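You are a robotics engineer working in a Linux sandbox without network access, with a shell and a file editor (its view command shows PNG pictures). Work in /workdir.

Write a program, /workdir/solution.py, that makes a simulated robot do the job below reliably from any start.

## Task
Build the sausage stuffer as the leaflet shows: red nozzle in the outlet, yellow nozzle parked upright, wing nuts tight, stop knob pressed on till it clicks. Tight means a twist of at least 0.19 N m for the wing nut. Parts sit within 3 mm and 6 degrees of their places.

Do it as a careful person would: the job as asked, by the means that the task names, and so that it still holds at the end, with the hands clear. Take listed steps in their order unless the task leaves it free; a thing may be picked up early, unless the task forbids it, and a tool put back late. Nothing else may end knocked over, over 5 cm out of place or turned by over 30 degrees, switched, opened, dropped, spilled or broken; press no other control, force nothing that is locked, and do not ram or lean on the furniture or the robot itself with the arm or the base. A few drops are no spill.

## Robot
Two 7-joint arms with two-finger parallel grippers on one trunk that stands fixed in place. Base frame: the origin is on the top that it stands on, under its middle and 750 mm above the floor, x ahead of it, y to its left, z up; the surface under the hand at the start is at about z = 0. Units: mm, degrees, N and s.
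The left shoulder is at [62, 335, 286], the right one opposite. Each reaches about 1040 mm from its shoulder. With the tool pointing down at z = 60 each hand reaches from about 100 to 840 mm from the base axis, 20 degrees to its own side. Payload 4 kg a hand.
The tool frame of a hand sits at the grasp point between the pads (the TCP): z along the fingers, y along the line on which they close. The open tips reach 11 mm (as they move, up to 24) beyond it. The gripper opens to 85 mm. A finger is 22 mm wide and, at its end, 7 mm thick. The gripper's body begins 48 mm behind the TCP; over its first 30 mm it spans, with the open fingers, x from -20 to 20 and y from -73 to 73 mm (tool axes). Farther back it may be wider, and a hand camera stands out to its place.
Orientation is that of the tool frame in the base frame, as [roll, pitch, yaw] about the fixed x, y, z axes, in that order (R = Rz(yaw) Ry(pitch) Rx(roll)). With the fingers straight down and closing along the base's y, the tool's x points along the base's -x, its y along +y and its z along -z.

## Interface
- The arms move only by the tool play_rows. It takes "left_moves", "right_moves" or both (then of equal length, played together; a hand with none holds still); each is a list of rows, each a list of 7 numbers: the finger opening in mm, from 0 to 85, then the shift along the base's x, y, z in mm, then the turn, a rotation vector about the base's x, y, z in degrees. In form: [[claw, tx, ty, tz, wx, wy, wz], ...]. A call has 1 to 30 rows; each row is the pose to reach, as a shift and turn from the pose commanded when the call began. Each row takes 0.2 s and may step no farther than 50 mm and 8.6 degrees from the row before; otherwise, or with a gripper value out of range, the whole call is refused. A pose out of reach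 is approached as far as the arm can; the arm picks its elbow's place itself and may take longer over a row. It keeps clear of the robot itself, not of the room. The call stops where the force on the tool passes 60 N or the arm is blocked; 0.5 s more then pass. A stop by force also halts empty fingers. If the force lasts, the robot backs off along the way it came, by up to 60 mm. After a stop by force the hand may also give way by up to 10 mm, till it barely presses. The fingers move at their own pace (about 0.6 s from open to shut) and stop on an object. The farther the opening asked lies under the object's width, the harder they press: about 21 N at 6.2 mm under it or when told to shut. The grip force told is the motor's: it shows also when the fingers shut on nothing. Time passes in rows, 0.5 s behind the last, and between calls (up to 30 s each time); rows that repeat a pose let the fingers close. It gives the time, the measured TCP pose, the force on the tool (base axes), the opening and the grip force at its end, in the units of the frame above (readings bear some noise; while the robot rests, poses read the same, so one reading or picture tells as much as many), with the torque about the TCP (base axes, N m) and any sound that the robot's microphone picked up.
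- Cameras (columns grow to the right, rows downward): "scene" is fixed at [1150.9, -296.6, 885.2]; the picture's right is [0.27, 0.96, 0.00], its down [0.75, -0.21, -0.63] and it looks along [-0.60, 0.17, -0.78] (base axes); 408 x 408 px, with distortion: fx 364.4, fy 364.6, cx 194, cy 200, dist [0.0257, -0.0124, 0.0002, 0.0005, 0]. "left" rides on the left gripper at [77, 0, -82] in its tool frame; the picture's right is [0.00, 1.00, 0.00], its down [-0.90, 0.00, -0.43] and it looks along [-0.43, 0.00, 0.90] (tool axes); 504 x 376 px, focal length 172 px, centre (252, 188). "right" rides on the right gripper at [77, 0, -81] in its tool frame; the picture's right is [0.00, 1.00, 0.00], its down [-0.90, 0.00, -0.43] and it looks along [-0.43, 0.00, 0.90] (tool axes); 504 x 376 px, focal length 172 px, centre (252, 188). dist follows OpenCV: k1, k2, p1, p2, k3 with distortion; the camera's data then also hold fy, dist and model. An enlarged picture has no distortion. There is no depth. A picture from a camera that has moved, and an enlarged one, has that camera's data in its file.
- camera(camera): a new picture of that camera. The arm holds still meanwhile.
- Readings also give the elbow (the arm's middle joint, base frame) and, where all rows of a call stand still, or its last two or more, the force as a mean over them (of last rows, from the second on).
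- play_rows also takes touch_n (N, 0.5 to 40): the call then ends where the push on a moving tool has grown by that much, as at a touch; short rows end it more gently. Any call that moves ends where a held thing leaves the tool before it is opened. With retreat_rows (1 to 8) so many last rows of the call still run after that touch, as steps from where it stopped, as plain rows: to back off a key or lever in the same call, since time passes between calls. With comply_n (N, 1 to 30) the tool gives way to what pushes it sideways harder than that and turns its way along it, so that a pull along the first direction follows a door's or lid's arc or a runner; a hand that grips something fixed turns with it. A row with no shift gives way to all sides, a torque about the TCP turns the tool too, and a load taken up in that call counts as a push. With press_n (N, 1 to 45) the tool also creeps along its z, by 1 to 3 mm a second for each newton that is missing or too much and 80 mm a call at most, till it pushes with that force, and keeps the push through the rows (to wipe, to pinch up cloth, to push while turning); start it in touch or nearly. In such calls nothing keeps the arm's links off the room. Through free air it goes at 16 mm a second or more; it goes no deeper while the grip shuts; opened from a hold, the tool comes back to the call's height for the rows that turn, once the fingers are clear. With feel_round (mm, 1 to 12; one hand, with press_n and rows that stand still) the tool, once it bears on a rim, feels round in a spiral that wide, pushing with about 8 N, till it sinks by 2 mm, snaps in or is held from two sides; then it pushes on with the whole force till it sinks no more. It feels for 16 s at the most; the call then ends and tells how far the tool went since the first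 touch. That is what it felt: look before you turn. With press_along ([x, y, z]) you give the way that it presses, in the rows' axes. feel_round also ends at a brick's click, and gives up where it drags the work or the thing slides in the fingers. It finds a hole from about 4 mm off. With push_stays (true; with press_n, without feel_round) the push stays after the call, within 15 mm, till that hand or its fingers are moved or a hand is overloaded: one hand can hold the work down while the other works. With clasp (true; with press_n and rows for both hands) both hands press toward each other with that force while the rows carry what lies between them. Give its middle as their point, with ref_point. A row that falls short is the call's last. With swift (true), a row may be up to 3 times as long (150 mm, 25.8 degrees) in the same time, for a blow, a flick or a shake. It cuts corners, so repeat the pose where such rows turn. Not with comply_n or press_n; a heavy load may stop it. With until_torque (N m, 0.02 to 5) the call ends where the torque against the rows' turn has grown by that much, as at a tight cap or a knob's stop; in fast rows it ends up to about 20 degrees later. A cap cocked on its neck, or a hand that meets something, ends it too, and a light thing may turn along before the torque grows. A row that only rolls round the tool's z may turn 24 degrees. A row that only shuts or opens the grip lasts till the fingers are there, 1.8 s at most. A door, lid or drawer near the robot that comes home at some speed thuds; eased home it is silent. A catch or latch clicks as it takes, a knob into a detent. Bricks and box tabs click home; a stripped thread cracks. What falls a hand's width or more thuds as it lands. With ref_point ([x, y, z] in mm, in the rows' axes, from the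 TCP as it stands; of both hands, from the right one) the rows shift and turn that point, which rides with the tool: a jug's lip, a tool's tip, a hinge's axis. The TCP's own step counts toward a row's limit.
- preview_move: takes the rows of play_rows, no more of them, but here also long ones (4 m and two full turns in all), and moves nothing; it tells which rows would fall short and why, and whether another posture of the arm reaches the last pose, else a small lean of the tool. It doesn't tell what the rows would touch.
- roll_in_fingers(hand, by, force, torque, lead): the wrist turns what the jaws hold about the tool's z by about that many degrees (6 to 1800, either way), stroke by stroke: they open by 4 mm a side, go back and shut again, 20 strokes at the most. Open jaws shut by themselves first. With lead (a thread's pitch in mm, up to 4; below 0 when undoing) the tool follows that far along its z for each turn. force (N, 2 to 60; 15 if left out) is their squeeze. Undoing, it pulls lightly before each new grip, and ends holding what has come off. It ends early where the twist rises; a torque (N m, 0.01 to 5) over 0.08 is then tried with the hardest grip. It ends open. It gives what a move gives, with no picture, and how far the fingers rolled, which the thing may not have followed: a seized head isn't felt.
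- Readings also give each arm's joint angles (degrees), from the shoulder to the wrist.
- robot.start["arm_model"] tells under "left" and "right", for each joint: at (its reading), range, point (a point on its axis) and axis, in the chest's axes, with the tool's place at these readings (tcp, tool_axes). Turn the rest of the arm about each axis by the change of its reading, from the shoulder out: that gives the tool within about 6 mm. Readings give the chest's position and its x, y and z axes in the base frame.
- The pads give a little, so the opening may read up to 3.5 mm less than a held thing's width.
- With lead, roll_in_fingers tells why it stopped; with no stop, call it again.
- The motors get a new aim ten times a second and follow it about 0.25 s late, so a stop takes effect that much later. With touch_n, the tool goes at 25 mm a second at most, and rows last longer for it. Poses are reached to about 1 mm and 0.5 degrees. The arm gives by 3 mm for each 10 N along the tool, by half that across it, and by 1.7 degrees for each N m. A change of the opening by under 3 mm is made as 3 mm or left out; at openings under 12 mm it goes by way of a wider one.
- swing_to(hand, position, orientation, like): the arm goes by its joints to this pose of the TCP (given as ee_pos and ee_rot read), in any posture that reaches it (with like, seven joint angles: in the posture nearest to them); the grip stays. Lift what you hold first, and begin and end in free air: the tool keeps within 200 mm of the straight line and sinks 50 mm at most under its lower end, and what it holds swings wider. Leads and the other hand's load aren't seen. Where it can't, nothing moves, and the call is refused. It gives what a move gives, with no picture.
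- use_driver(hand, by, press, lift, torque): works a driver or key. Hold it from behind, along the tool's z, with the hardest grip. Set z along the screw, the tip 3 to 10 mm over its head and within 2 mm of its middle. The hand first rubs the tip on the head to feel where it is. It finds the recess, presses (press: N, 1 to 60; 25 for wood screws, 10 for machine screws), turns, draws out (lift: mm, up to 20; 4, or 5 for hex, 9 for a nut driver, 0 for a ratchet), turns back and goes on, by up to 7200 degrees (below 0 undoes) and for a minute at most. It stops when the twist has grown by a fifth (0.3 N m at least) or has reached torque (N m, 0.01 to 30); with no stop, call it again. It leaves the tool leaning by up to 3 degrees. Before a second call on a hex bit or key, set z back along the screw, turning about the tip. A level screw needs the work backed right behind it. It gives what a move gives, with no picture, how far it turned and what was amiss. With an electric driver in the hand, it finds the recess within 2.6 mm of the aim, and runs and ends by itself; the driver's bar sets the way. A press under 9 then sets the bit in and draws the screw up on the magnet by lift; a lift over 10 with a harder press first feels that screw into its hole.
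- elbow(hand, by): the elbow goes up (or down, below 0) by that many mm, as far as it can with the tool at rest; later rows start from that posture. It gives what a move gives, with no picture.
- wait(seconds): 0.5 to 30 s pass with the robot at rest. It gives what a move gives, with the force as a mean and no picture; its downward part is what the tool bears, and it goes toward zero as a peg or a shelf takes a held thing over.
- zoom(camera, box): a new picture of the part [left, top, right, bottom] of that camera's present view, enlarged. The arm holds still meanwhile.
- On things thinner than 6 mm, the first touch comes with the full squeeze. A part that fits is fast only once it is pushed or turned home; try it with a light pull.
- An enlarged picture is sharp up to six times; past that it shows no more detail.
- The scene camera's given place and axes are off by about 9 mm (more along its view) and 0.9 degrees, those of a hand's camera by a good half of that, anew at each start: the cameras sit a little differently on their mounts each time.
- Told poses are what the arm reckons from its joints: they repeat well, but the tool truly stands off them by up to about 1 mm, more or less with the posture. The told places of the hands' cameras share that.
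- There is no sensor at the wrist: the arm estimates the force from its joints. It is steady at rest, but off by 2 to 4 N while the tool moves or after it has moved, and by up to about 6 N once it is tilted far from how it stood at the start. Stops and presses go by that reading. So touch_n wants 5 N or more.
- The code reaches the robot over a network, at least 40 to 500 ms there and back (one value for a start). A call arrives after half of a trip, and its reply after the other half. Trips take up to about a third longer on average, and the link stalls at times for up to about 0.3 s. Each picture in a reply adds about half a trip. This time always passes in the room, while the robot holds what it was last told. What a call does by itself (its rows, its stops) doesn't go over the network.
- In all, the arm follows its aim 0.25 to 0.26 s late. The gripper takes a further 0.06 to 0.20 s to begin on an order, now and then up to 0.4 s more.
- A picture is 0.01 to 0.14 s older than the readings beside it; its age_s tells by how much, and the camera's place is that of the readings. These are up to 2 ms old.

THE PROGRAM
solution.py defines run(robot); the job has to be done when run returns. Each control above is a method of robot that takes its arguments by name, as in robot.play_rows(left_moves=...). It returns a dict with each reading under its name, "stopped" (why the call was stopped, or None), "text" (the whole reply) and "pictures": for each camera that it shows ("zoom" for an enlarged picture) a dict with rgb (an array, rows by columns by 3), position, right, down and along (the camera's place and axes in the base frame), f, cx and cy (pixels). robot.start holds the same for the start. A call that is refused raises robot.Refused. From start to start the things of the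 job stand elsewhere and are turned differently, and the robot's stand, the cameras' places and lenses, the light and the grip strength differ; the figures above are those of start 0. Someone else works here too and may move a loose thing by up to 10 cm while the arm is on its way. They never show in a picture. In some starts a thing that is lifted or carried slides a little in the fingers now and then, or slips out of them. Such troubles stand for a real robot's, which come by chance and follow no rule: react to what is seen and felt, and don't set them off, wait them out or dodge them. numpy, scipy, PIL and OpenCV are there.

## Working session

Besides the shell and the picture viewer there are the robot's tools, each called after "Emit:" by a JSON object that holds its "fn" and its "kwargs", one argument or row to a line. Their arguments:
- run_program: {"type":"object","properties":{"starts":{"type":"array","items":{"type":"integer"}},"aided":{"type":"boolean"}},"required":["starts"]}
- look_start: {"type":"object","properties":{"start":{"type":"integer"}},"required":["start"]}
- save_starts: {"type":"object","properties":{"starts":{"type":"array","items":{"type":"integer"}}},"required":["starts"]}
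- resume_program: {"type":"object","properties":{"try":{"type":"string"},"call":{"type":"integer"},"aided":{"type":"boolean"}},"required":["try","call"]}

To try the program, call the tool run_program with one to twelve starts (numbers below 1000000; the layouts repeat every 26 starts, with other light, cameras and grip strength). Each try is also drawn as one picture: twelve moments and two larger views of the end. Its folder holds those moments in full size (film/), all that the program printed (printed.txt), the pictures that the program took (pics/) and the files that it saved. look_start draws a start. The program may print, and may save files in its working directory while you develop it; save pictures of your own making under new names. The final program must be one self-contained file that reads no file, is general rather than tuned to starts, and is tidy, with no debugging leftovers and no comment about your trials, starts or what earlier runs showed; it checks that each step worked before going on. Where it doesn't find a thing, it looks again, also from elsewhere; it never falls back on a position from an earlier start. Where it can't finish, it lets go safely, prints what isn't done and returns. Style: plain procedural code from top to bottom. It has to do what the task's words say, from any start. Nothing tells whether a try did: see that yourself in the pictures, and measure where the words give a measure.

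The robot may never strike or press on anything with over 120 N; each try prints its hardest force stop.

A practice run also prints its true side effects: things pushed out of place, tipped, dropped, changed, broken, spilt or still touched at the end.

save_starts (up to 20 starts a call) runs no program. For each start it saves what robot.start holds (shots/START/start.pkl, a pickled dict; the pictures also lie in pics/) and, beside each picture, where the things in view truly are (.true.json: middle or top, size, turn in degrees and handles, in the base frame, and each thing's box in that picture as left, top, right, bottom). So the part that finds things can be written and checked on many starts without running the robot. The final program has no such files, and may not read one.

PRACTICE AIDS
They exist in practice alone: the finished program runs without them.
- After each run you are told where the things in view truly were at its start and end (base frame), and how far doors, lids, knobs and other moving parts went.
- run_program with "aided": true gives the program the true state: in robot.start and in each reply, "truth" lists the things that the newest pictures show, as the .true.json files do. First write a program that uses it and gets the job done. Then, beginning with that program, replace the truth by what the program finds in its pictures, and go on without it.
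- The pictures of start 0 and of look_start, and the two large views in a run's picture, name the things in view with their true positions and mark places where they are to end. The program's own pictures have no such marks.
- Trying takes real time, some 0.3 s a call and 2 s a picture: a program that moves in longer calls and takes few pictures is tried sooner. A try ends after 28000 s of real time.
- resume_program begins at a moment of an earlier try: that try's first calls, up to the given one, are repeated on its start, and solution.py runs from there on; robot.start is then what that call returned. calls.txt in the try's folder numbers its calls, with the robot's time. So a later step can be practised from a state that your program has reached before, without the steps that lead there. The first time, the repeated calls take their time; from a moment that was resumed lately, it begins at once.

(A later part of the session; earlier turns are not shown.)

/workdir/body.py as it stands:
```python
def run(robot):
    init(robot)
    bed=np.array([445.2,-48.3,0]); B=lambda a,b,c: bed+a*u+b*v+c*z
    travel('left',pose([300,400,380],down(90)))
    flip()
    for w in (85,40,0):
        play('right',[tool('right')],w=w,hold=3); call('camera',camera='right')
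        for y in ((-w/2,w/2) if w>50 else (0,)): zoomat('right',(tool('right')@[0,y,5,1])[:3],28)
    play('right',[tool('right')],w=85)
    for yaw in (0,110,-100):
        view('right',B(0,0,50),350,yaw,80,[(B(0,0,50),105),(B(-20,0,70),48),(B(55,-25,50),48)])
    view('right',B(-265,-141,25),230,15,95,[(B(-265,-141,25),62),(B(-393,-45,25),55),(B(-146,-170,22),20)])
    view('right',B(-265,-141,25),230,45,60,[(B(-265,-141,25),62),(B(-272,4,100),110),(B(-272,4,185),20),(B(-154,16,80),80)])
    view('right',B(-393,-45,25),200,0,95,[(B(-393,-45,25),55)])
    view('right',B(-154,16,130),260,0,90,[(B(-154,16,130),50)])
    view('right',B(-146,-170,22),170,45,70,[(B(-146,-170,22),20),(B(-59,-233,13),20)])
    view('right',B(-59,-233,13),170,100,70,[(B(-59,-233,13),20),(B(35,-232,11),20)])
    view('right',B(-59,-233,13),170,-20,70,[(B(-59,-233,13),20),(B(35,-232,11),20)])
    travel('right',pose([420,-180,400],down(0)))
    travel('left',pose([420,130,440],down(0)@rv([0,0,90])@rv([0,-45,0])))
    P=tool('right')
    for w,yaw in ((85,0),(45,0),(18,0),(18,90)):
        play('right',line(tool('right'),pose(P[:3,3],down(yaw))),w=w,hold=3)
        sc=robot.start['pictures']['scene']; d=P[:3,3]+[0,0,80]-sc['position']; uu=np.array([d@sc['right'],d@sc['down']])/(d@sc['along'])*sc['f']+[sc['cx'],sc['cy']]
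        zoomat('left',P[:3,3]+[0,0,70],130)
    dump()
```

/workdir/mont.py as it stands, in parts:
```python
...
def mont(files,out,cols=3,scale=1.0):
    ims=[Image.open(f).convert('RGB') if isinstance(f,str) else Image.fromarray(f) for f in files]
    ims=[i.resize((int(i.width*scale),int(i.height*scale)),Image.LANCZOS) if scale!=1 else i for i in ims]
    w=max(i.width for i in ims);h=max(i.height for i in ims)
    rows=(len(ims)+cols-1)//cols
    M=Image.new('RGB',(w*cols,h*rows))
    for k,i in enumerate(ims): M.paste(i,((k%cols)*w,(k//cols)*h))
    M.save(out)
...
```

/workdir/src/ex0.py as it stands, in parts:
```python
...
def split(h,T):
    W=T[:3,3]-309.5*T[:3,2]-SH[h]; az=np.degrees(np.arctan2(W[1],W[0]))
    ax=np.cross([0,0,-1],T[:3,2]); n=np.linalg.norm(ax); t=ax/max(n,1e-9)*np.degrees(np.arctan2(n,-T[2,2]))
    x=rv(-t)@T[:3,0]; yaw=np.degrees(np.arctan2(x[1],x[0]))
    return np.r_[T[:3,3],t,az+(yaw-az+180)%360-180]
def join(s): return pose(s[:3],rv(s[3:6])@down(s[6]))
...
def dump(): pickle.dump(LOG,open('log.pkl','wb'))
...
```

View /tmp/a.png

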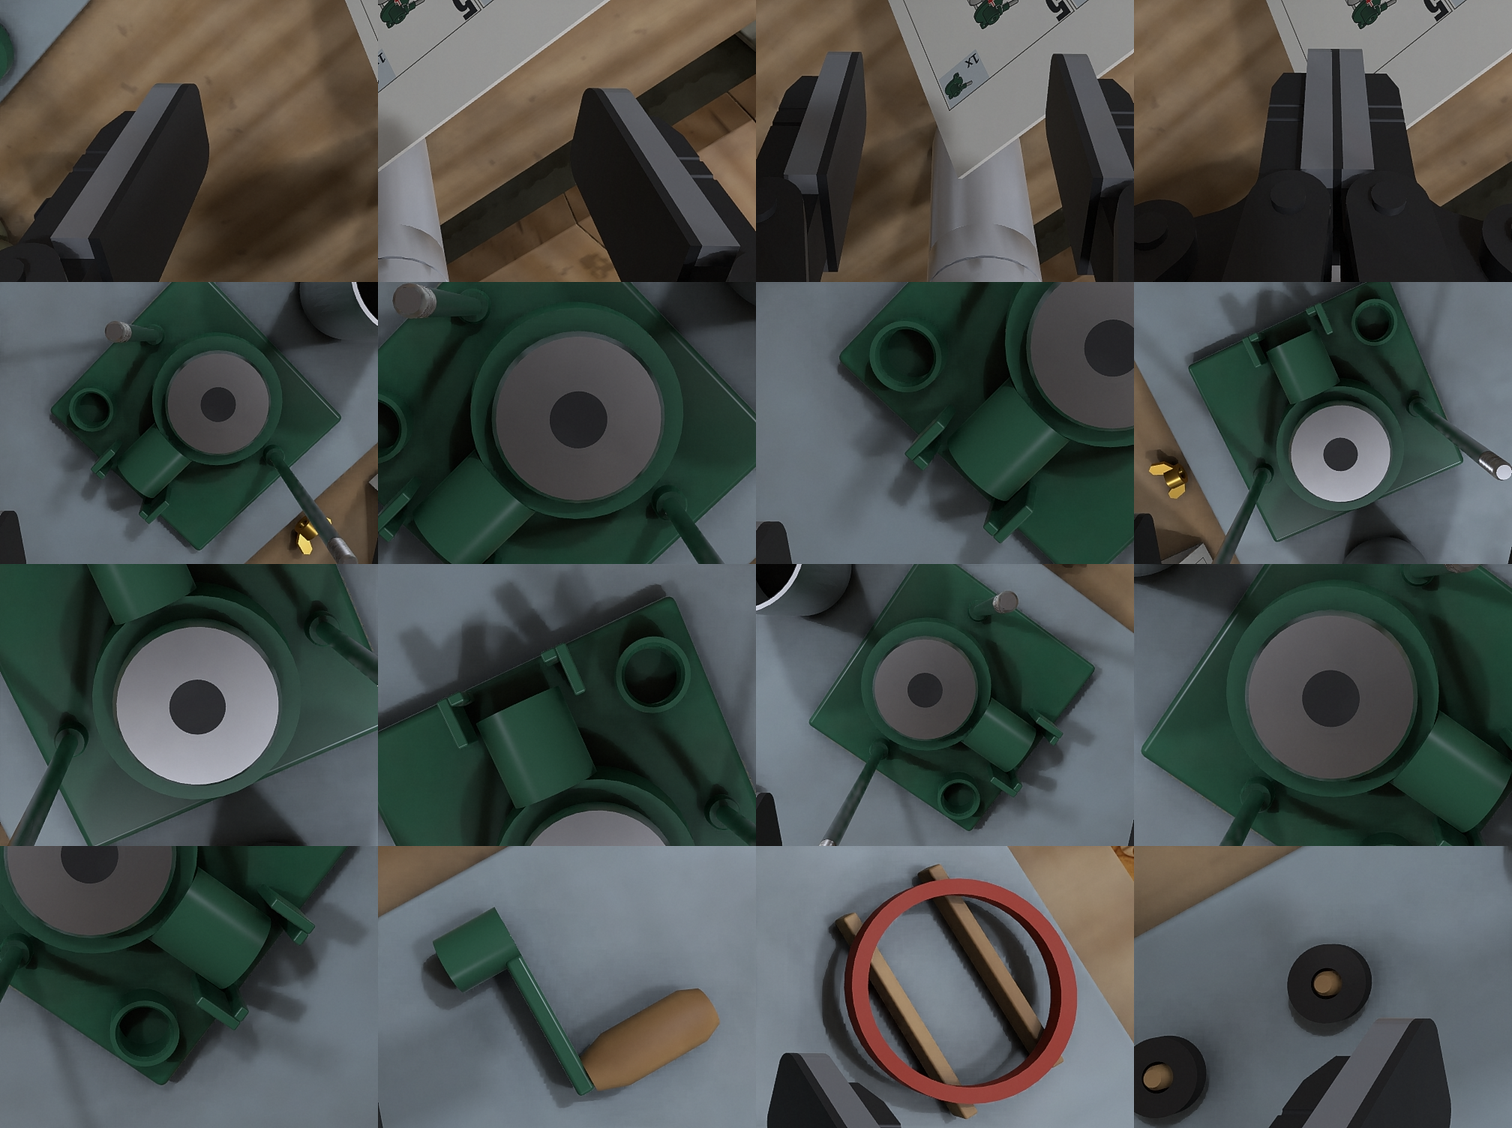

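View /tmp/b.png

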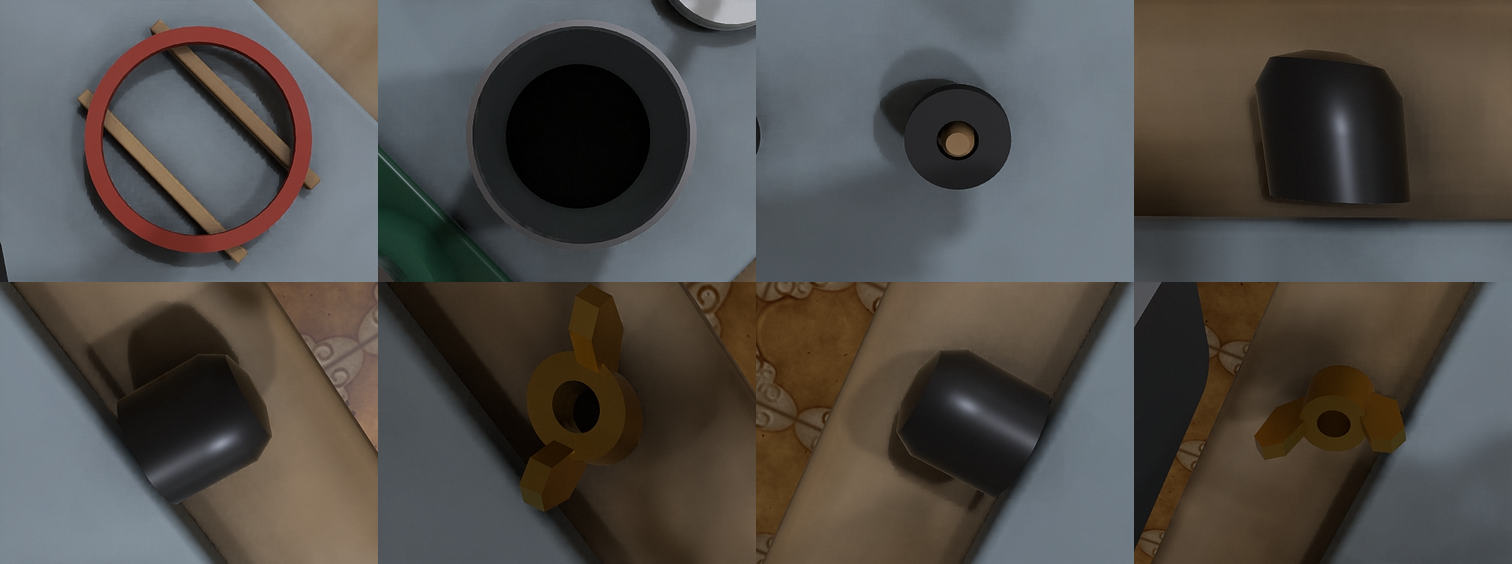

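```bash
cd /workdir; cat > src/geo.py <<'E'
import cv2
import numpy as np
from scipy.spatial.transform import Rotation

X, Y, Z = np.eye(3)


# ---------------------------------------------------------------- poses (4 x 4, mm, degrees)

def shift(x=0.0, y=0.0, z=0.0):
    T = np.eye(4)
    T[:3, 3] = x, y, z
    return T


def turn(x=0.0, y=0.0, z=0.0):
    T = np.eye(4)
    T[:3, :3] = cv2.Rodrigues(np.radians(np.array([x, y, z], float)))[0]
    return T


def inv(T):
    return np.linalg.inv(T)


def apply(T, points):
    return np.asarray(points, float) @ T[:3, :3].T + T[:3, 3]


def rotvec(T):
    return Rotation.from_matrix(T[:3, :3]).as_rotvec(degrees=True)


def norm(v):
    return np.linalg.norm(v, axis=-1)


def unit(v):
    return v / np.maximum(norm(v), 1e-9)[..., None]


def heading(v):
    return np.degrees(np.arctan2(v[1], v[0]))


def wrap(angle):
    return (angle + 180) % 360 - 180


def angle_between(a, b):
    return np.degrees(np.arccos(np.clip(unit(a) @ unit(b), -1, 1)))


def tip_onto(a, b):
    """The smallest turn that takes the direction a to b."""
    return turn(*unit(np.cross(a, b) + 1e-9 * np.cross(a, [0.6, 0.8, 0])) * angle_between(a, b))


def about(point, T):
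    return shift(*point) @ T @ shift(*-np.asarray(point))


# ---------------------------------------------------------------- shapes

def solid(kind, outline, place, depth=0.0, colour=None):
    """A turned outline of (r, z), or an outline of (x, y) drawn out along z, with its distance table."""
    outline = np.array(outline, float)
    x, y = outline.T
    if x @ np.roll(y, -1) < y @ np.roll(x, -1):
        outline = outline[::-1]
    return dict(kind=kind, outline=outline, place=place, back=inv(place), depth=depth, colour=colour)


def lathe(outline, place=np.eye(4), colour=None):
    return solid("lathe", outline, place, colour=colour)


def tube(inner, outer, low, high, place=np.eye(4), colour=None):
    return lathe([(inner, low), (outer, low), (outer, high), (inner, high)], place, colour)


def prism(outline, depth, place=np.eye(4), colour=None):
    return solid("prism", outline, place, depth, colour)


def box(x0, x1, y0, y1, z0, z1, colour=None):
    return prism([(x0, y0), (x1, y0), (x1, y1), (x0, y1)], abs(z1 - z0), shift(z=(z0 + z1) / 2), colour)


def outline_distance(body, q):
    """Signed distance of plane points from a body's outline, read from a table that is made at first use."""
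    if "table" not in body:
        outline = body["outline"].copy()
        if body["kind"] == "lathe":
            outline[outline[:, 0] == 0, 0] = -9
        low = outline.min(0) - 8
        cell = max(0.1, np.ptp(outline, axis=0).max() / 1200)
        mask = np.zeros(((outline.max(0) + 8 - low) / cell).astype(int)[::-1] + 1, np.uint8)
        cv2.fillPoly(mask, [np.round((outline - low) / cell * 16).astype(np.int32)], 1, shift=4)
        table = cv2.distanceTransform(1 - mask, cv2.DIST_L2, 5) - cv2.distanceTransform(mask, cv2.DIST_L2, 5)
        body["table"] = (table + mask) * cell, low, cell
    table, low, cell = body["table"]
    col, row = (q[0] - low[0]) / cell, (q[1] - low[1]) / cell
    c, r = np.clip(col, 0, table.shape[1] - 1), np.clip(row, 0, table.shape[0] - 1)
    near = table[(r + 0.5).astype(int), (c + 0.5).astype(int)]
    far = np.hypot(col - c, row - r) * cell
    return np.where(far > 0, np.maximum(far + 8, np.hypot(far, near)), near)


def distance(shape, points):
    """Signed distance of points (in the shape's frame) from a list of bodies."""
    least = np.full(points.shape[:-1], 1e4)
    for body in shape:
        x, y, z = np.moveaxis(apply(body["back"], points), -1, 0)
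        if body["kind"] == "lathe":
            d = outline_distance(body, (np.hypot(x, y), z))
        else:
            a, b = outline_distance(body, (x, y)), np.abs(z) - body["depth"] / 2
            d = np.where((a > 0) & (b > 0), np.hypot(a, b), np.maximum(a, b))
        least = np.minimum(least, d)
    return least


def body_edges(body, eye, round_count=48, line_count=10):
    """Points along the creases and the contour of a body: place, direction, length, and whether they can show."""
    e = apply(body["back"], eye)
    a = body["outline"]
    b = np.roll(a, -1, 0)
    normal = unit(b - a)[:, ::-1] * [1, -1]
    before = np.roll(normal, 1, 0)
    sharp = (normal * before).sum(1) < 0.87
    share = (np.arange(line_count) + 0.5) / line_count
    out = []

    def line(p, q, shows):
        out.append((p + share[:, None] * (q - p), np.tile(unit(q - p), (line_count, 1)),
                    np.full(line_count, norm(q - p) / line_count), np.full(line_count, shows)))

    if body["kind"] == "lathe":
        angles = np.arange(round_count) * 2 * np.pi / round_count
        radial = np.column_stack([np.cos(angles), np.sin(angles), 0 * angles])
        along = np.cross(Z, radial)
        for i, (r, z) in enumerate(a):
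            if r > 0:
                sight = np.column_stack([radial @ e - r, np.full(round_count, e[2] - z)])
                one, two = sight @ normal[i] > 0, sight @ before[i] > 0
                out.append((r * radial + z * Z, along, np.full(round_count, 2 * np.pi * r / round_count),
                            (one | two) if sharp[i] else (one != two)))
            if normal[i, 0] > 0.3:
                cos = (r - (e[2] - z) * normal[i, 1] / normal[i, 0]) / max(np.hypot(e[0], e[1]), 1e-6)
                for side in (-1, 1):
                    t = np.arctan2(e[1], e[0]) + side * np.arccos(np.clip(cos, -1, 1))
                    way = np.array([np.cos(t), np.sin(t), 0])
                    line(r * way + z * Z, b[i, 0] * way + b[i, 1] * Z, abs(cos) < 1)
    else:
        half = body["depth"] / 2
        for i in range(len(a)):
            one, two = (e[:2] - a[i]) @ normal[i] > 0, (e[:2] - a[i]) @ before[i] > 0
            line(np.r_[a[i], -half], np.r_[a[i], half], (one or two) if sharp[i] else (one != two))
            for z in (-half, half):
                line(np.r_[a[i], z], np.r_[b[i], z], one or (e[2] - z) * z > 0)
    points, ways, lengths, shows = (np.concatenate(column) for column in zip(*out))
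    return apply(body["place"], points), ways @ body["place"][:3, :3].T, lengths, shows


def shape_edges(shape, eye):
    return [np.concatenate(column) for column in zip(*(body_edges(body, eye) for body in shape))]


def hidden(points, eye, things):
    """Which points are hidden from the eye by things, a list of (shape, pose)."""
    steps = np.r_[np.geomspace(0.7, 16, 12), np.arange(19, 130, 3.0), np.arange(130, 250, 6.0)]
    rays = points[:, None] + unit(eye - points)[:, None] * np.minimum(steps, norm(eye - points)[:, None] - 35)[..., None]
    covered = np.zeros(len(points), bool)
    for shape, T in things:
        covered |= (distance(shape, apply(inv(T), rays)) < -0.12).any(1)
    return covered


# ---------------------------------------------------------------- pictures

def project(pic, points):
    """Pixel places of base points, and their depths."""
    local = apply(inv(pic["pose"]), points)
    depth = np.maximum(local[..., 2], 1.0)
    return local[..., :2] / depth[..., None] * pic["f"] + pic["centre"], depth


def sample(image, pixels):
    flat = np.asarray(pixels, np.float32).reshape(-1, 2)
    padded = np.zeros((-(-len(flat) // 1024) * 1024 + 1024, 2), np.float32)
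    padded[:len(flat)] = flat
    values = cv2.remap(image, padded.reshape(-1, 1024, 2), None, cv2.INTER_LINEAR, borderMode=cv2.BORDER_REPLICATE)
    return values.reshape(len(padded), -1)[:len(flat)].reshape(pixels.shape[:-1] + image.shape[2:])


def inside(pic, pixels, rim=2):
    height, width = pic["rgb"].shape[:2]
    return ((pixels >= rim) & (pixels <= [width - 1 - rim, height - 1 - rim])).all(-1)


def edge_profile(pic, pixels, normals, reach):
    """Strength (0 to 1) of the edges met along each normal, with the offsets in pixels at which it is read."""
    pitch = max(0.5, reach / 16)
    offsets = np.arange(-np.ceil(reach / pitch) - 3, np.ceil(reach / pitch) + 4) * pitch
    blur = max(0.7, round(pitch * 0.8))
    if blur not in pic["blurred"]:
        pic["blurred"][blur] = cv2.GaussianBlur(np.log(pic["rgb"].astype(np.float32) + 14), (0, 0), blur)
    across = pixels[:, None] + offsets[:, None] * normals[:, None]
    along = (normals[:, ::-1] * [1, -1])[:, None] * max(1.5, blur)
    values = sum(sample(pic["blurred"][blur], across + k * along) for k in (-2, -1, 0, 1, 2)) / 5
    slope = (values[:, 2:] - values[:, :-2]) / (2 * pitch) * (blur + 0.6)
    grey = slope.mean(-1)
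    return np.sqrt(grey ** 2 + 3 * ((slope - grey[..., None]) ** 2).mean(-1)), offsets[1:-1]


def match_edges(pic, pixels, normals, spread):
    """For each model point the offset of the likely picture edge along its normal, and how sure that is."""
    strength, offsets = edge_profile(pic, pixels, normals, 2.5 * spread + 1)
    left, mid, right = strength[:, :-2], strength[:, 1:-1], strength[:, 2:]
    peak = (mid > left) & (mid >= right)
    place = offsets[1:-1] + (offsets[1] - offsets[0]) * (left - right) / np.minimum(2 * (left - 2 * mid + right), -1e-9) * peak
    weight = peak * mid ** 3 / (mid ** 3 + 0.03 ** 3) * (0.5 + np.minimum(mid, 0.25) * 2) * np.exp(-0.5 * (place / spread) ** 2)
    total = (weight ** 2).sum(1) + 1e-9
    return (weight ** 2 * place).sum(1) / total, weight.max(1)
E
cat > mfit.py <<'E'
# offline: fit named shape parameters + poses + camera offsets by numeric jacobian
import sys,pickle,json,glob
exec(open('/workdir/src/geo.py').read())
from PIL import Image
def mkpic(p,tool=None):
    T=np.eye(4); R=np.column_stack([p['right'],p['down'],p['along']]); U,_,Vt=np.linalg.svd(R); T[:3,:3]=U@Vt; T[:3,3]=p['position']
    return dict(rgb=p['rgb'],told=T,pose=T,f=p['f'],centre=np.array([p['cx']-.5,p['cy']-.5]),blurred={},tool=tool)
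def loadrun(d,pat='zoom'):
    out=[]
    for f in sorted(glob.glob(f'/workdir/runs/{d}*/pics/*{pat}.png')):
        j=json.load(open(f[:-4]+'.json')); j['rgb']=np.array(Image.open(f).convert('RGB')); out.append(mkpic(j))
    return out
def d6(v): return shift(*v[:3])@turn(*v[3:6])
def geometry(build,P):
    # build(P) -> list of (pic, campose, shape, T, occluders)
    res=[]
    for pic,C,shape,T,occ in build(P):
        pic=dict(pic,pose=C); pts,ways,ln,shows=shape_edges(shape,apply(inv(T),C[:3,3]))
        W=apply(T,pts); px,dep=project(pic,W); res.append((pic,px,dep,W,ways@T[:3,:3].T,ln,shows,shape,T,occ))
    return res
def visible(g):
    pic,px,dep,W,ways,ln,shows,shape,T,occ=g
    ok=shows&inside(pic,px,4); i=np.flatnonzero(ok)
    ok[i]=~hidden(W[i],pic['pose'][:3,3],[(shape,T)]+occ)&(distance(shape,apply(inv(T),W[i]))>-0.2)
    return ok
def mfit(build,P,sig,spreads=(6,4,3,2,1.5,1,1,.8),verbose=True):
    P={k:np.array(v,float) for k,v in P.items()}; P0={k:v.copy() for k,v in P.items()}
    idx=[(k,i) for k in sig for i in np.ndindex(P[k].shape) if np.broadcast_to(sig[k],P[k].shape)[i]>0]
    s=np.array([np.broadcast_to(sig[k],P[k].shape)[i] for k,i in idx])
    for sp in spreads:
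        G=geometry(build,P); V=[visible(g) for g in G]; N=[];Wl=[]
        for g,v in zip(G,V):
            t=project(g[0],g[3][v]+.1*g[4][v])[0]-g[1][v]; N.append(unit(t)[:,::-1]*[1,-1]); Wl.append(np.minimum(norm(t)*10*g[5][v]/6,1))
        J=[]
        for k,i in idx:
            Q={a:b.copy() for a,b in P.items()}; Q[k][i]+=.01
            J.append(np.concatenate([((h[1][v]-g[1][v])*n).sum(1)*100 for h,g,v,n in zip(geometry(build,Q),G,V,N)]))
        J=np.array(J).T; d=np.zeros(len(idx)); off=np.array([P[k][i]-P0[k][i] for k,i in idx]); cut=np.cumsum([len(n) for n in N])[:-1]
        for it in range(4):
            M=[match_edges(g[0],g[1][v]+n*m[:,None],n,sp) if len(n) else (np.zeros(0),np.zeros(0)) for g,v,n,m in zip(G,V,N,np.split(J@d,cut))]
            r=np.concatenate([m[0] for m in M]); q=np.concatenate([m[1] for m in M]); w=q*np.concatenate(Wl)/max(sp,1.5)**2
            H=(J.T*w)@J+np.diag(1/s**2); d+=np.linalg.solve(H,(J.T*w)@r-(off+d)/s**2)
        for (k,i),x in zip(idx,d): P[k][i]+=x
    sd=np.sqrt(np.diag(np.linalg.inv(H)))
    if verbose:
        print('q',q.mean().round(2),'rms',np.sqrt((w*r*r).sum()/w.sum()).round(2))
        print('; '.join(f"{k}={np.round(P[k],2).tolist()}"+('' if P[k].ndim else '~%.2f'%sd[idx.index((k,()))]) for k in sig))
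    return P
def draw(build,P,out,cols=3,scale=1,sel=None,gain=1.6):
    from mont import mont
    ims=[]
    G=geometry(build,{k:np.array(v,float) for k,v in P.items()})
    for n,g in enumerate(G):
        if sel is not None and n not in sel: continue
        im=cv2.resize(np.clip(g[0]['rgb']*gain,0,255).astype(np.uint8),None,fx=scale,fy=scale,interpolation=cv2.INTER_CUBIC)
        for p in g[1][visible(g)]: cv2.circle(im,tuple(((p+.5)*scale*16-8).astype(int)),14,(255,0,255),-1,cv2.LINE_AA,4)
        ims.append(im)
    mont(ims,out,cols)
BED2=shift(445.2,-48.3,0)@turn(z=135)
ALONG_X=turn(y=90); ALONG_Y=turn(x=-90)
E
cat > m_bed.py <<'E'
from mfit import *
R=loadrun('007'); L=loadrun('005')
def bed(P):
    g=lambda k:float(P[k])
    s=[box(g('x0'),g('x1'),-g('hw'),g('hw'),0,g('th')),
       tube(0,g('pr'),g('th'),g('ph')),
       lathe([(0,g('ph')),(g('br'),g('ph')),(g('br'),g('bc')),(g('bt'),g('bh')),(0,g('bh'))]),tube(0,g('dr'),g('bh')-.02,g('bh')+.02),
       lathe([(g('ob'),40),(g('or'),40),(g('or'),g('ox')),(g('oc'),g('ox')),(g('ob'),g('ox')-g('oc')+g('ob'))],shift(z=g('oz'))@ALONG_X),
       tube(g('si'),g('so'),g('th'),g('sh'),shift(g('sx'),g('sy')))]
    for k in(-1,1):
        s+=[tube(0,g('rr'),g('th'),g('rh'),shift(0,k*g('ry'))),tube(0,g('cr'),g('th'),g('ch'),shift(0,k*g('ry'))),
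            box(g('gx0'),g('gx1'),k*g('gy0'),k*g('gy1'),g('th'),g('gh')),box(g('lx0'),g('gx1'),k*g('ly0'),k*g('gy0'),g('th'),g('lh'))]
    return s
P=dict(x0=-60,x1=102,hw=85,th=8,pr=46,ph=50,br=36.5,bc=58,bt=34.5,bh=62,dr=12,ob=12,oc=14,oz=32,ox=84,si=12,so=16,sh=24,sx=76,sy=-58,rr=4,rh=201,ry=66,cr=8,ch=16,gx0=78,gx1=98,gy0=25,gy1=29,gh=52,lx0=94,ly0=19,lh=52,cR=np.zeros(6),cL=np.zeros(6),T=[-21,0,0,0,0,0]); P['or']=19
for i in range(6): P['v%d'%i]=np.zeros(6)
views=[(R[i],'cR',(i-4)//3) for i in range(4,13)]+[(L[i],'cL',3+(i>2)) for i in range(0,8)]
def build(P):
    s=bed(P); T=BED2@shift(z=12)@d6(P['T'])
    return [(p,p['told']@d6(P[c])@d6(P['v%d'%v]),s,T,[]) for p,c,v in views]
if __name__=='__main__':
    draw(build,P,'/tmp/a.png',3,1,[0,3,6,9,10,13])
E
python3 m_bed.py
```

```text
(no output)
```

View /tmp/a.png

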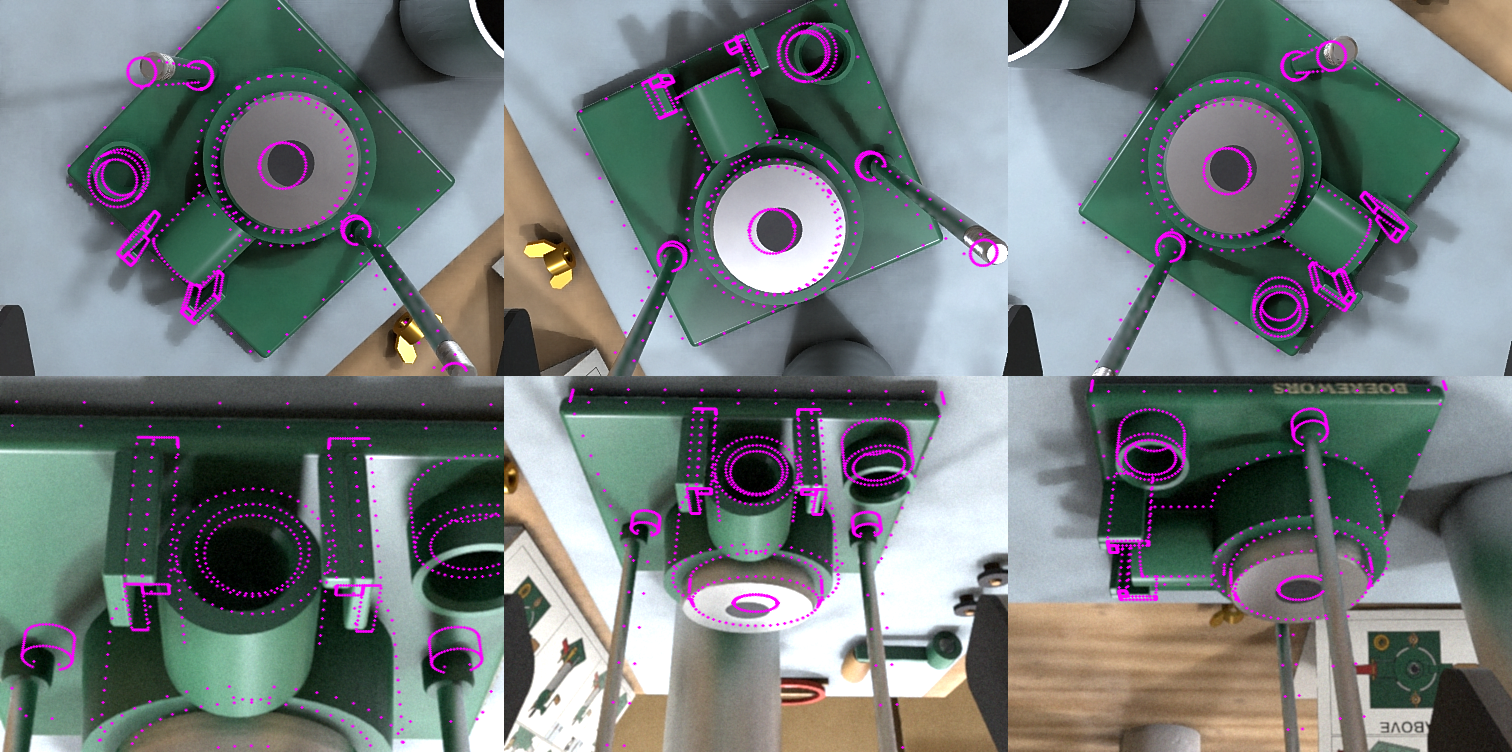

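```bash
cd /workdir; sed -i 's/< -0.12).any(1)/< -0.3).any(1)/' src/geo.py; sed -i 's/>-0.2)/>-0.3)/' mfit.py; cat > t.py <<'E'
from m_bed import *
cs=[4,4,4,.5,.5,.5]
P=mfit(build,P,dict(cR=cs,cL=cs,T=[3,1,0,0,0,0]),(12,10,8,6,4))
sig={k:1.5 for k in P if np.ndim(P[k])==0 and k not in('hw','rh')}
sig.update(cR=cs,cL=cs,T=[3,1,0,0,0,0]); sig.update({'v%d'%i:[.5,.5,.5,.08,.08,.08] for i in range(5)})
P=mfit(build,P,sig,(6,4,3))
P=mfit(build,P,sig,(2,1.5,1))
pickle.dump(P,open('bedP.pkl','wb'))
draw(build,P,'/tmp/a.png',3,1,[1,5,6,9,10,12,13,14,15])
E
time python3 t.py
```

```text
q 0.72 rms 1.46
cR=[-2.94, 0.34, 5.47, -0.16, -0.15, -0.69]; cL=[2.48, 3.81, 7.17, 0.96, 0.13, -0.26]; T=[-21.06, -0.03, 0.0, 0.0, 0.0, 0.0]
q 0.8 rms 0.71
x0=-59.46~0.21; x1=101.79~0.22; th=10.36~0.25; pr=46.23~0.08; ph=49.31~0.23; br=36.31~0.09; bc=57.16~0.78; bt=34.65~0.07; bh=62.61~0.20; dr=11.92~0.06; ob=13.77~0.12; oc=13.78~0.12; oz=35.34~0.23; ox=85.49~0.14; si=14.68~0.07; so=14.88~0.06; sh=26.24~0.26; sx=74.98~0.12; sy=-59.82~0.10; rr=3.84~0.05; ry=66.33~0.11; cr=7.62~0.08; ch=13.9~0.34; gx0=78.77~0.15; gx1=99.92~0.16; gy0=25.17~0.07; gy1=29.87~0.08; gh=49.5~0.23; lx0=96.15~0.16; ly0=18.65~0.09; lh=49.55~0.25; or=20.13~0.07; cR=[-2.55, -0.11, 2.43, -0.24, -0.2, -0.6]; cL=[0.1, 0.68, 5.81, 0.34, 0.56, -0.25]; T=[-21.51, 0.32, 0.0, 0.0, 0.0, 0.0]; v0=[-0.09, -0.17, -0.0, -0.02, 0.07, 0.04]; v1=[-0.16, 0.33, -0.07, -0.03, -0.05, -0.06]; v2=[0.26, -0.16, 0.03, 0.05, -0.03, 0.02]; v3=[0.27, -0.14, 0.28, 0.04, 0.03, 0.01]; v4=[-0.31, 0.09, -0.3, -0.05, -0.02, -0.01]Traceback (most recent call last):
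  File "/workdir/t.py", line 7, in <module>
    P=mfit(build,P,sig,(2,1.5,1))
  File "/workdir/mfit.py", line 37, in mfit
    J.append(np.concatenate([((h[1][v]-g[1][v])*n).sum(1)*100 for h,g,v,n in zip(geometry(build,Q),G,V,N)]))
                               ~~~~^^^
IndexError: boolean index did not match indexed array along axis 0; size of axis is 1972 but size of corresponding boolean axis is 1952

real	0m24.658s
user	0m25.658s
sys	0m0.192s
```

View /tmp/a.png

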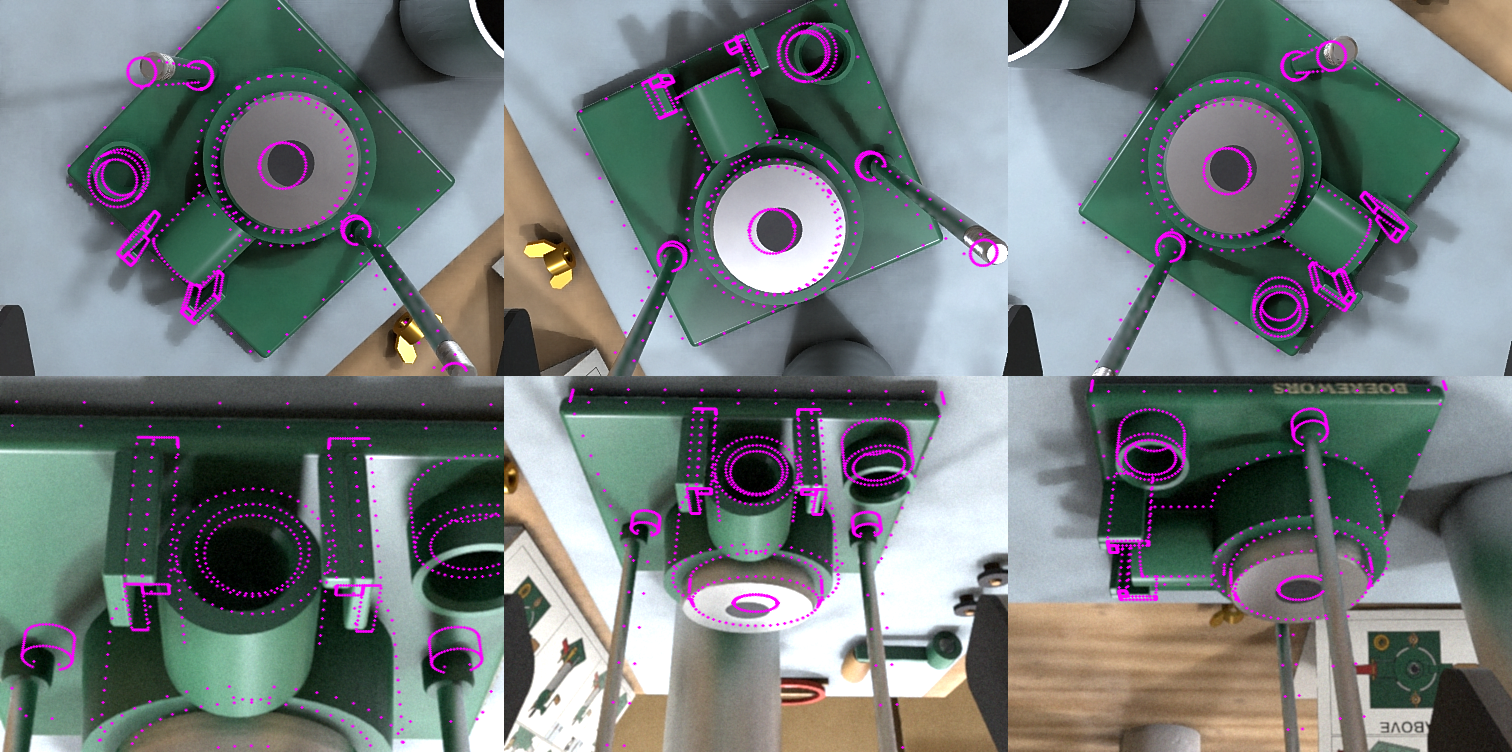

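```bash
cd /workdir; cat > t.py <<'E'
from m_bed import *
P.update(x0=-59.46,x1=101.79,th=10.36,pr=46.23,ph=49.31,br=36.31,bc=57.16,bt=34.65,bh=62.61,dr=11.92,ob=12,oc=14.5,oz=35.34,ox=85.49,si=13,so=17,sh=26.24,sx=74.98,sy=-59.82,rr=3.84,ry=66.33,cr=7.62,ch=13.9,gx0=78.77,gx1=99.92,gy0=25.17,gy1=29.87,gh=49.5,lx0=96.15,ly0=18.65,lh=49.55,cR=[-2.55,-0.11,2.43,-0.24,-0.2,-0.6],cL=[0.1,0.68,5.81,0.34,0.56,-0.25],T=[-21.51,0.32,0,0,0,0]); P['or']=20.1
cs=[4,4,4,.5,.5,.5]
sig={k:1 for k in P if np.ndim(P[k])==0 and k not in('hw','rh')}
sig.update(cR=cs,cL=cs,T=[3,1,0,0,0,0]); sig.update({'v%d'%i:[.5,.5,.5,.08,.08,.08] for i in range(5)})
P=mfit(build,P,sig,(2,2,1.5,1.5,1,1))
pickle.dump(P,open('bedP.pkl','wb'))
draw(build,P,'/tmp/a.png',3,1,[1,5,6,9,10,12,13,14,15])
E
time python3 t.py
```

```text
q 0.67 rms 0.46
x0=-59.88~0.11; x1=101.84~0.13; th=10.61~0.14; pr=46.23~0.04; ph=49.07~0.13; br=36.5~0.04; bc=58.88~0.21; bt=34.48~0.04; bh=62.32~0.12; dr=11.95~0.03; ob=11.91~0.07; oc=13.82~0.06; oz=35.01~0.13; ox=85.58~0.08; si=12.99~0.04; so=16.82~0.04; sh=25.99~0.15; sx=73.44~0.07; sy=-60.68~0.06; rr=3.91~0.03; ry=66.34~0.06; cr=7.71~0.05; ch=12.8~0.18; gx0=78.87~0.09; gx1=100.11~0.09; gy0=25.25~0.03; gy1=29.94~0.04; gh=49.2~0.14; lx0=96.08~0.09; ly0=18.75~0.05; lh=49.11~0.14; or=20.18~0.04; cR=[-2.24, 0.16, 2.18, -0.19, -0.26, -0.6]; cL=[-0.11, -0.12, 5.9, 0.23, 0.58, -0.3]; T=[-21.4, 0.44, 0.0, 0.0, 0.0, 0.0]; v0=[-0.07, -0.24, -0.16, -0.06, 0.05, 0.01]; v1=[-0.11, 0.34, 0.13, -0.01, -0.08, -0.04]; v2=[0.18, -0.09, 0.03, 0.07, 0.02, 0.02]; v3=[0.26, -0.06, -0.02, 0.08, 0.03, -0.03]; v4=[-0.26, 0.05, 0.02, -0.09, -0.03, 0.03]
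real	0m31.434s
user	0m33.122s
sys	0m0.132s
```

View /tmp/a.png

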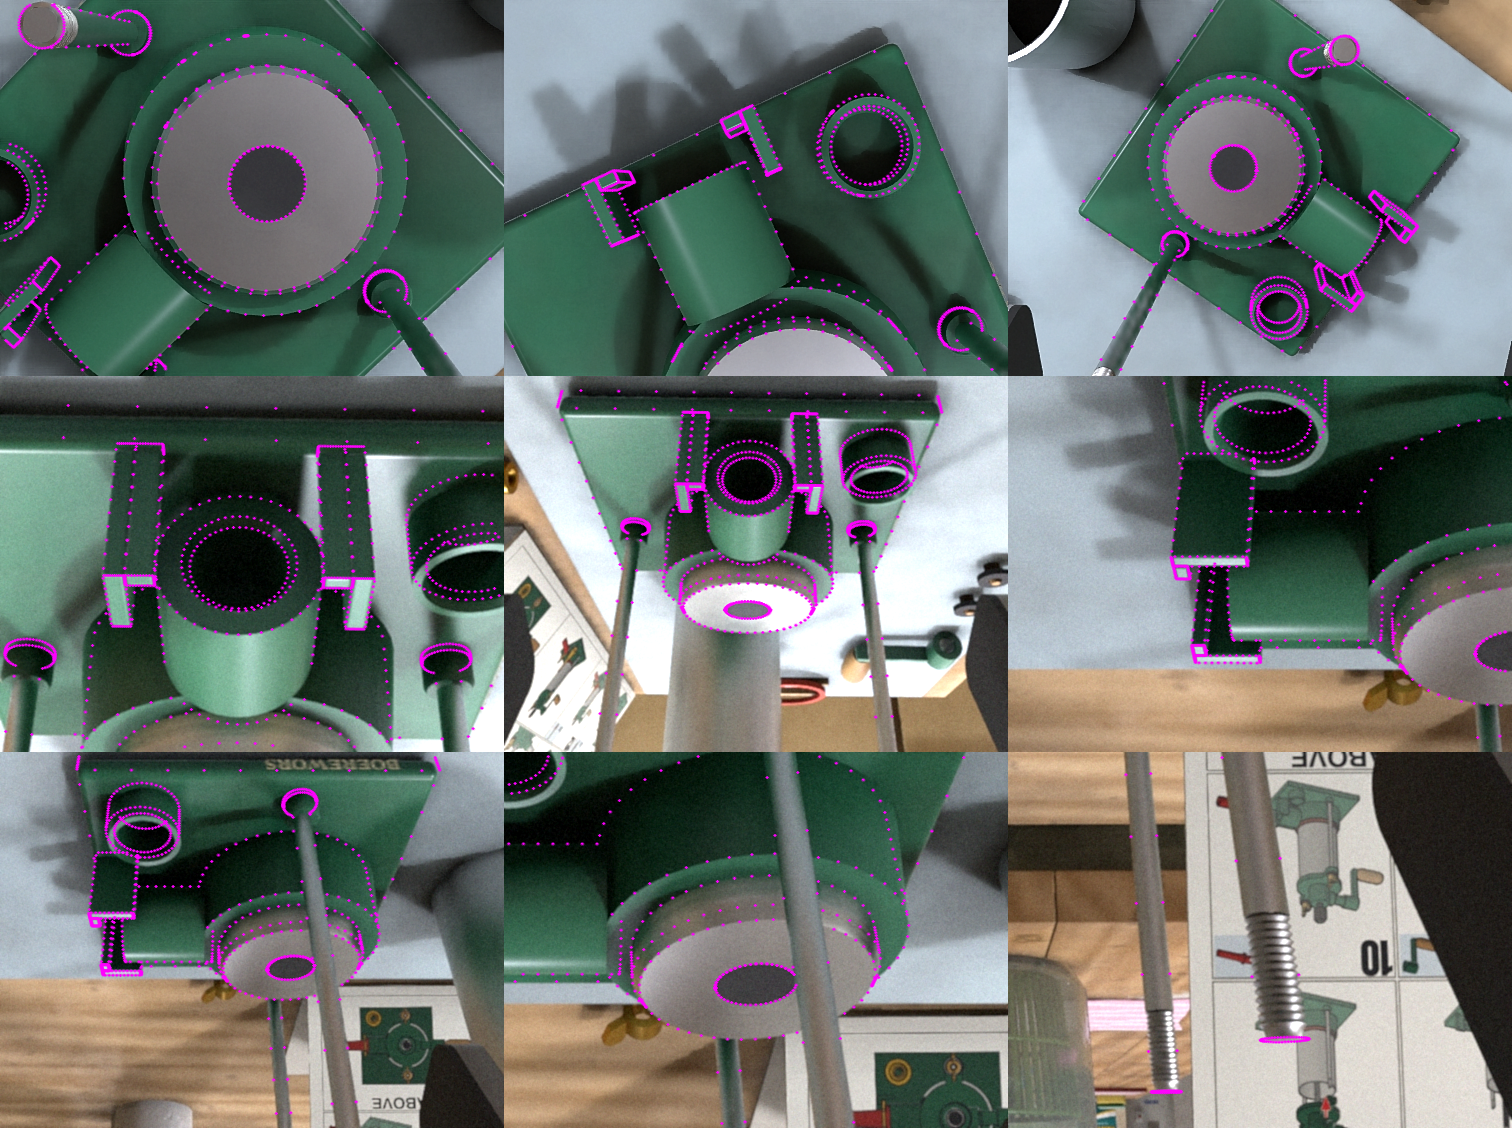

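```bash
cd /workdir; cat > m_fin.py <<'E'
from mfit import *
R=loadrun('007')
log=pickle.load(open('runs/007_start2/log.pkl','rb'))
def toolof(r,h): return shift(*r[h+'_ee_pos'])@np.block([[Rotation.from_euler('xyz',r[h+'_ee_rot'],degrees=True).as_matrix(),np.zeros((3,1))],[np.zeros((1,3)),1]])
last=None;zs=[]
for n,kw,r in log:
    if n=='zoom': zs.append((toolof(last,kw['camera']),last[kw['camera']+'_width'],list(r.keys())))
    elif 'right_width' in r: last=r
def pads(P,w,tip):
    g=lambda k:float(P[k]); s=[]
    o=[(-g('hx'),-g('ln')),(g('hx'),-g('ln')),(g('hx'),-g('cz')),(g('cx'),0),(-g('cx'),0),(-g('hx'),-g('cz'))]
    for k in(-1,1):
        s.append(prism(o,g('t1'),shift(0,k*(w/2+g('t1')/2),tip)@turn(x=90)))
        s.append(prism(o,g('t2'),shift(0,k*(w/2+g('t1')+g('t2')/2),tip)@turn(x=90)))
    return s
P=dict(hx=11,ln=37.5,cz=9,cx=8,t1=1.2,t2=6.3,w85=85.2,w40=40,w0=0,z85=11,z40=22,z0=24,cR=[-2.24,0.16,2.18,-0.19,-0.26,-0.6])
def build(P):
    return [(R[i],R[i]['told']@d6(P['cR']),pads(P,float(P['w'+k]),float(P['z'+k])),zs[i][0],[]) for i,k in enumerate(['85','85','40','0'])]
if __name__=='__main__':
    for i in range(4): print(zs[i][1], (inv(zs[i][0])@R[i]['told']).round(4)[:3].tolist())
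    print(zs[0][2])
    draw(build,P,'/tmp/a.png',2,1.5,gain=2.2)
E
python3 m_fin.py
```

```text
85.1 [[-0.0018, -0.9034, -0.4287, 77.0179], [1.0, -0.0012, -0.0016, 0.2594], [0.0009, -0.4287, 0.9034, -81.0691]]
85.1 [[-0.0018, -0.9034, -0.4287, 77.0179], [1.0, -0.0012, -0.0016, 0.2594], [0.0009, -0.4287, 0.9034, -81.0691]]
40.3 [[-0.0021, -0.9031, -0.4294, 76.917], [1.0, -0.0016, -0.0016, 0.0278], [0.0007, -0.4294, 0.9031, -81.1692]]
0.0 [[-0.002, -0.9031, -0.4294, 76.917], [1.0, -0.0015, -0.0015, 0.0278], [0.0008, -0.4294, 0.9031, -81.1692]]
['stopped', 'text', '4.37 times; it has an f, cx and cy of its own', 'pictures']
```

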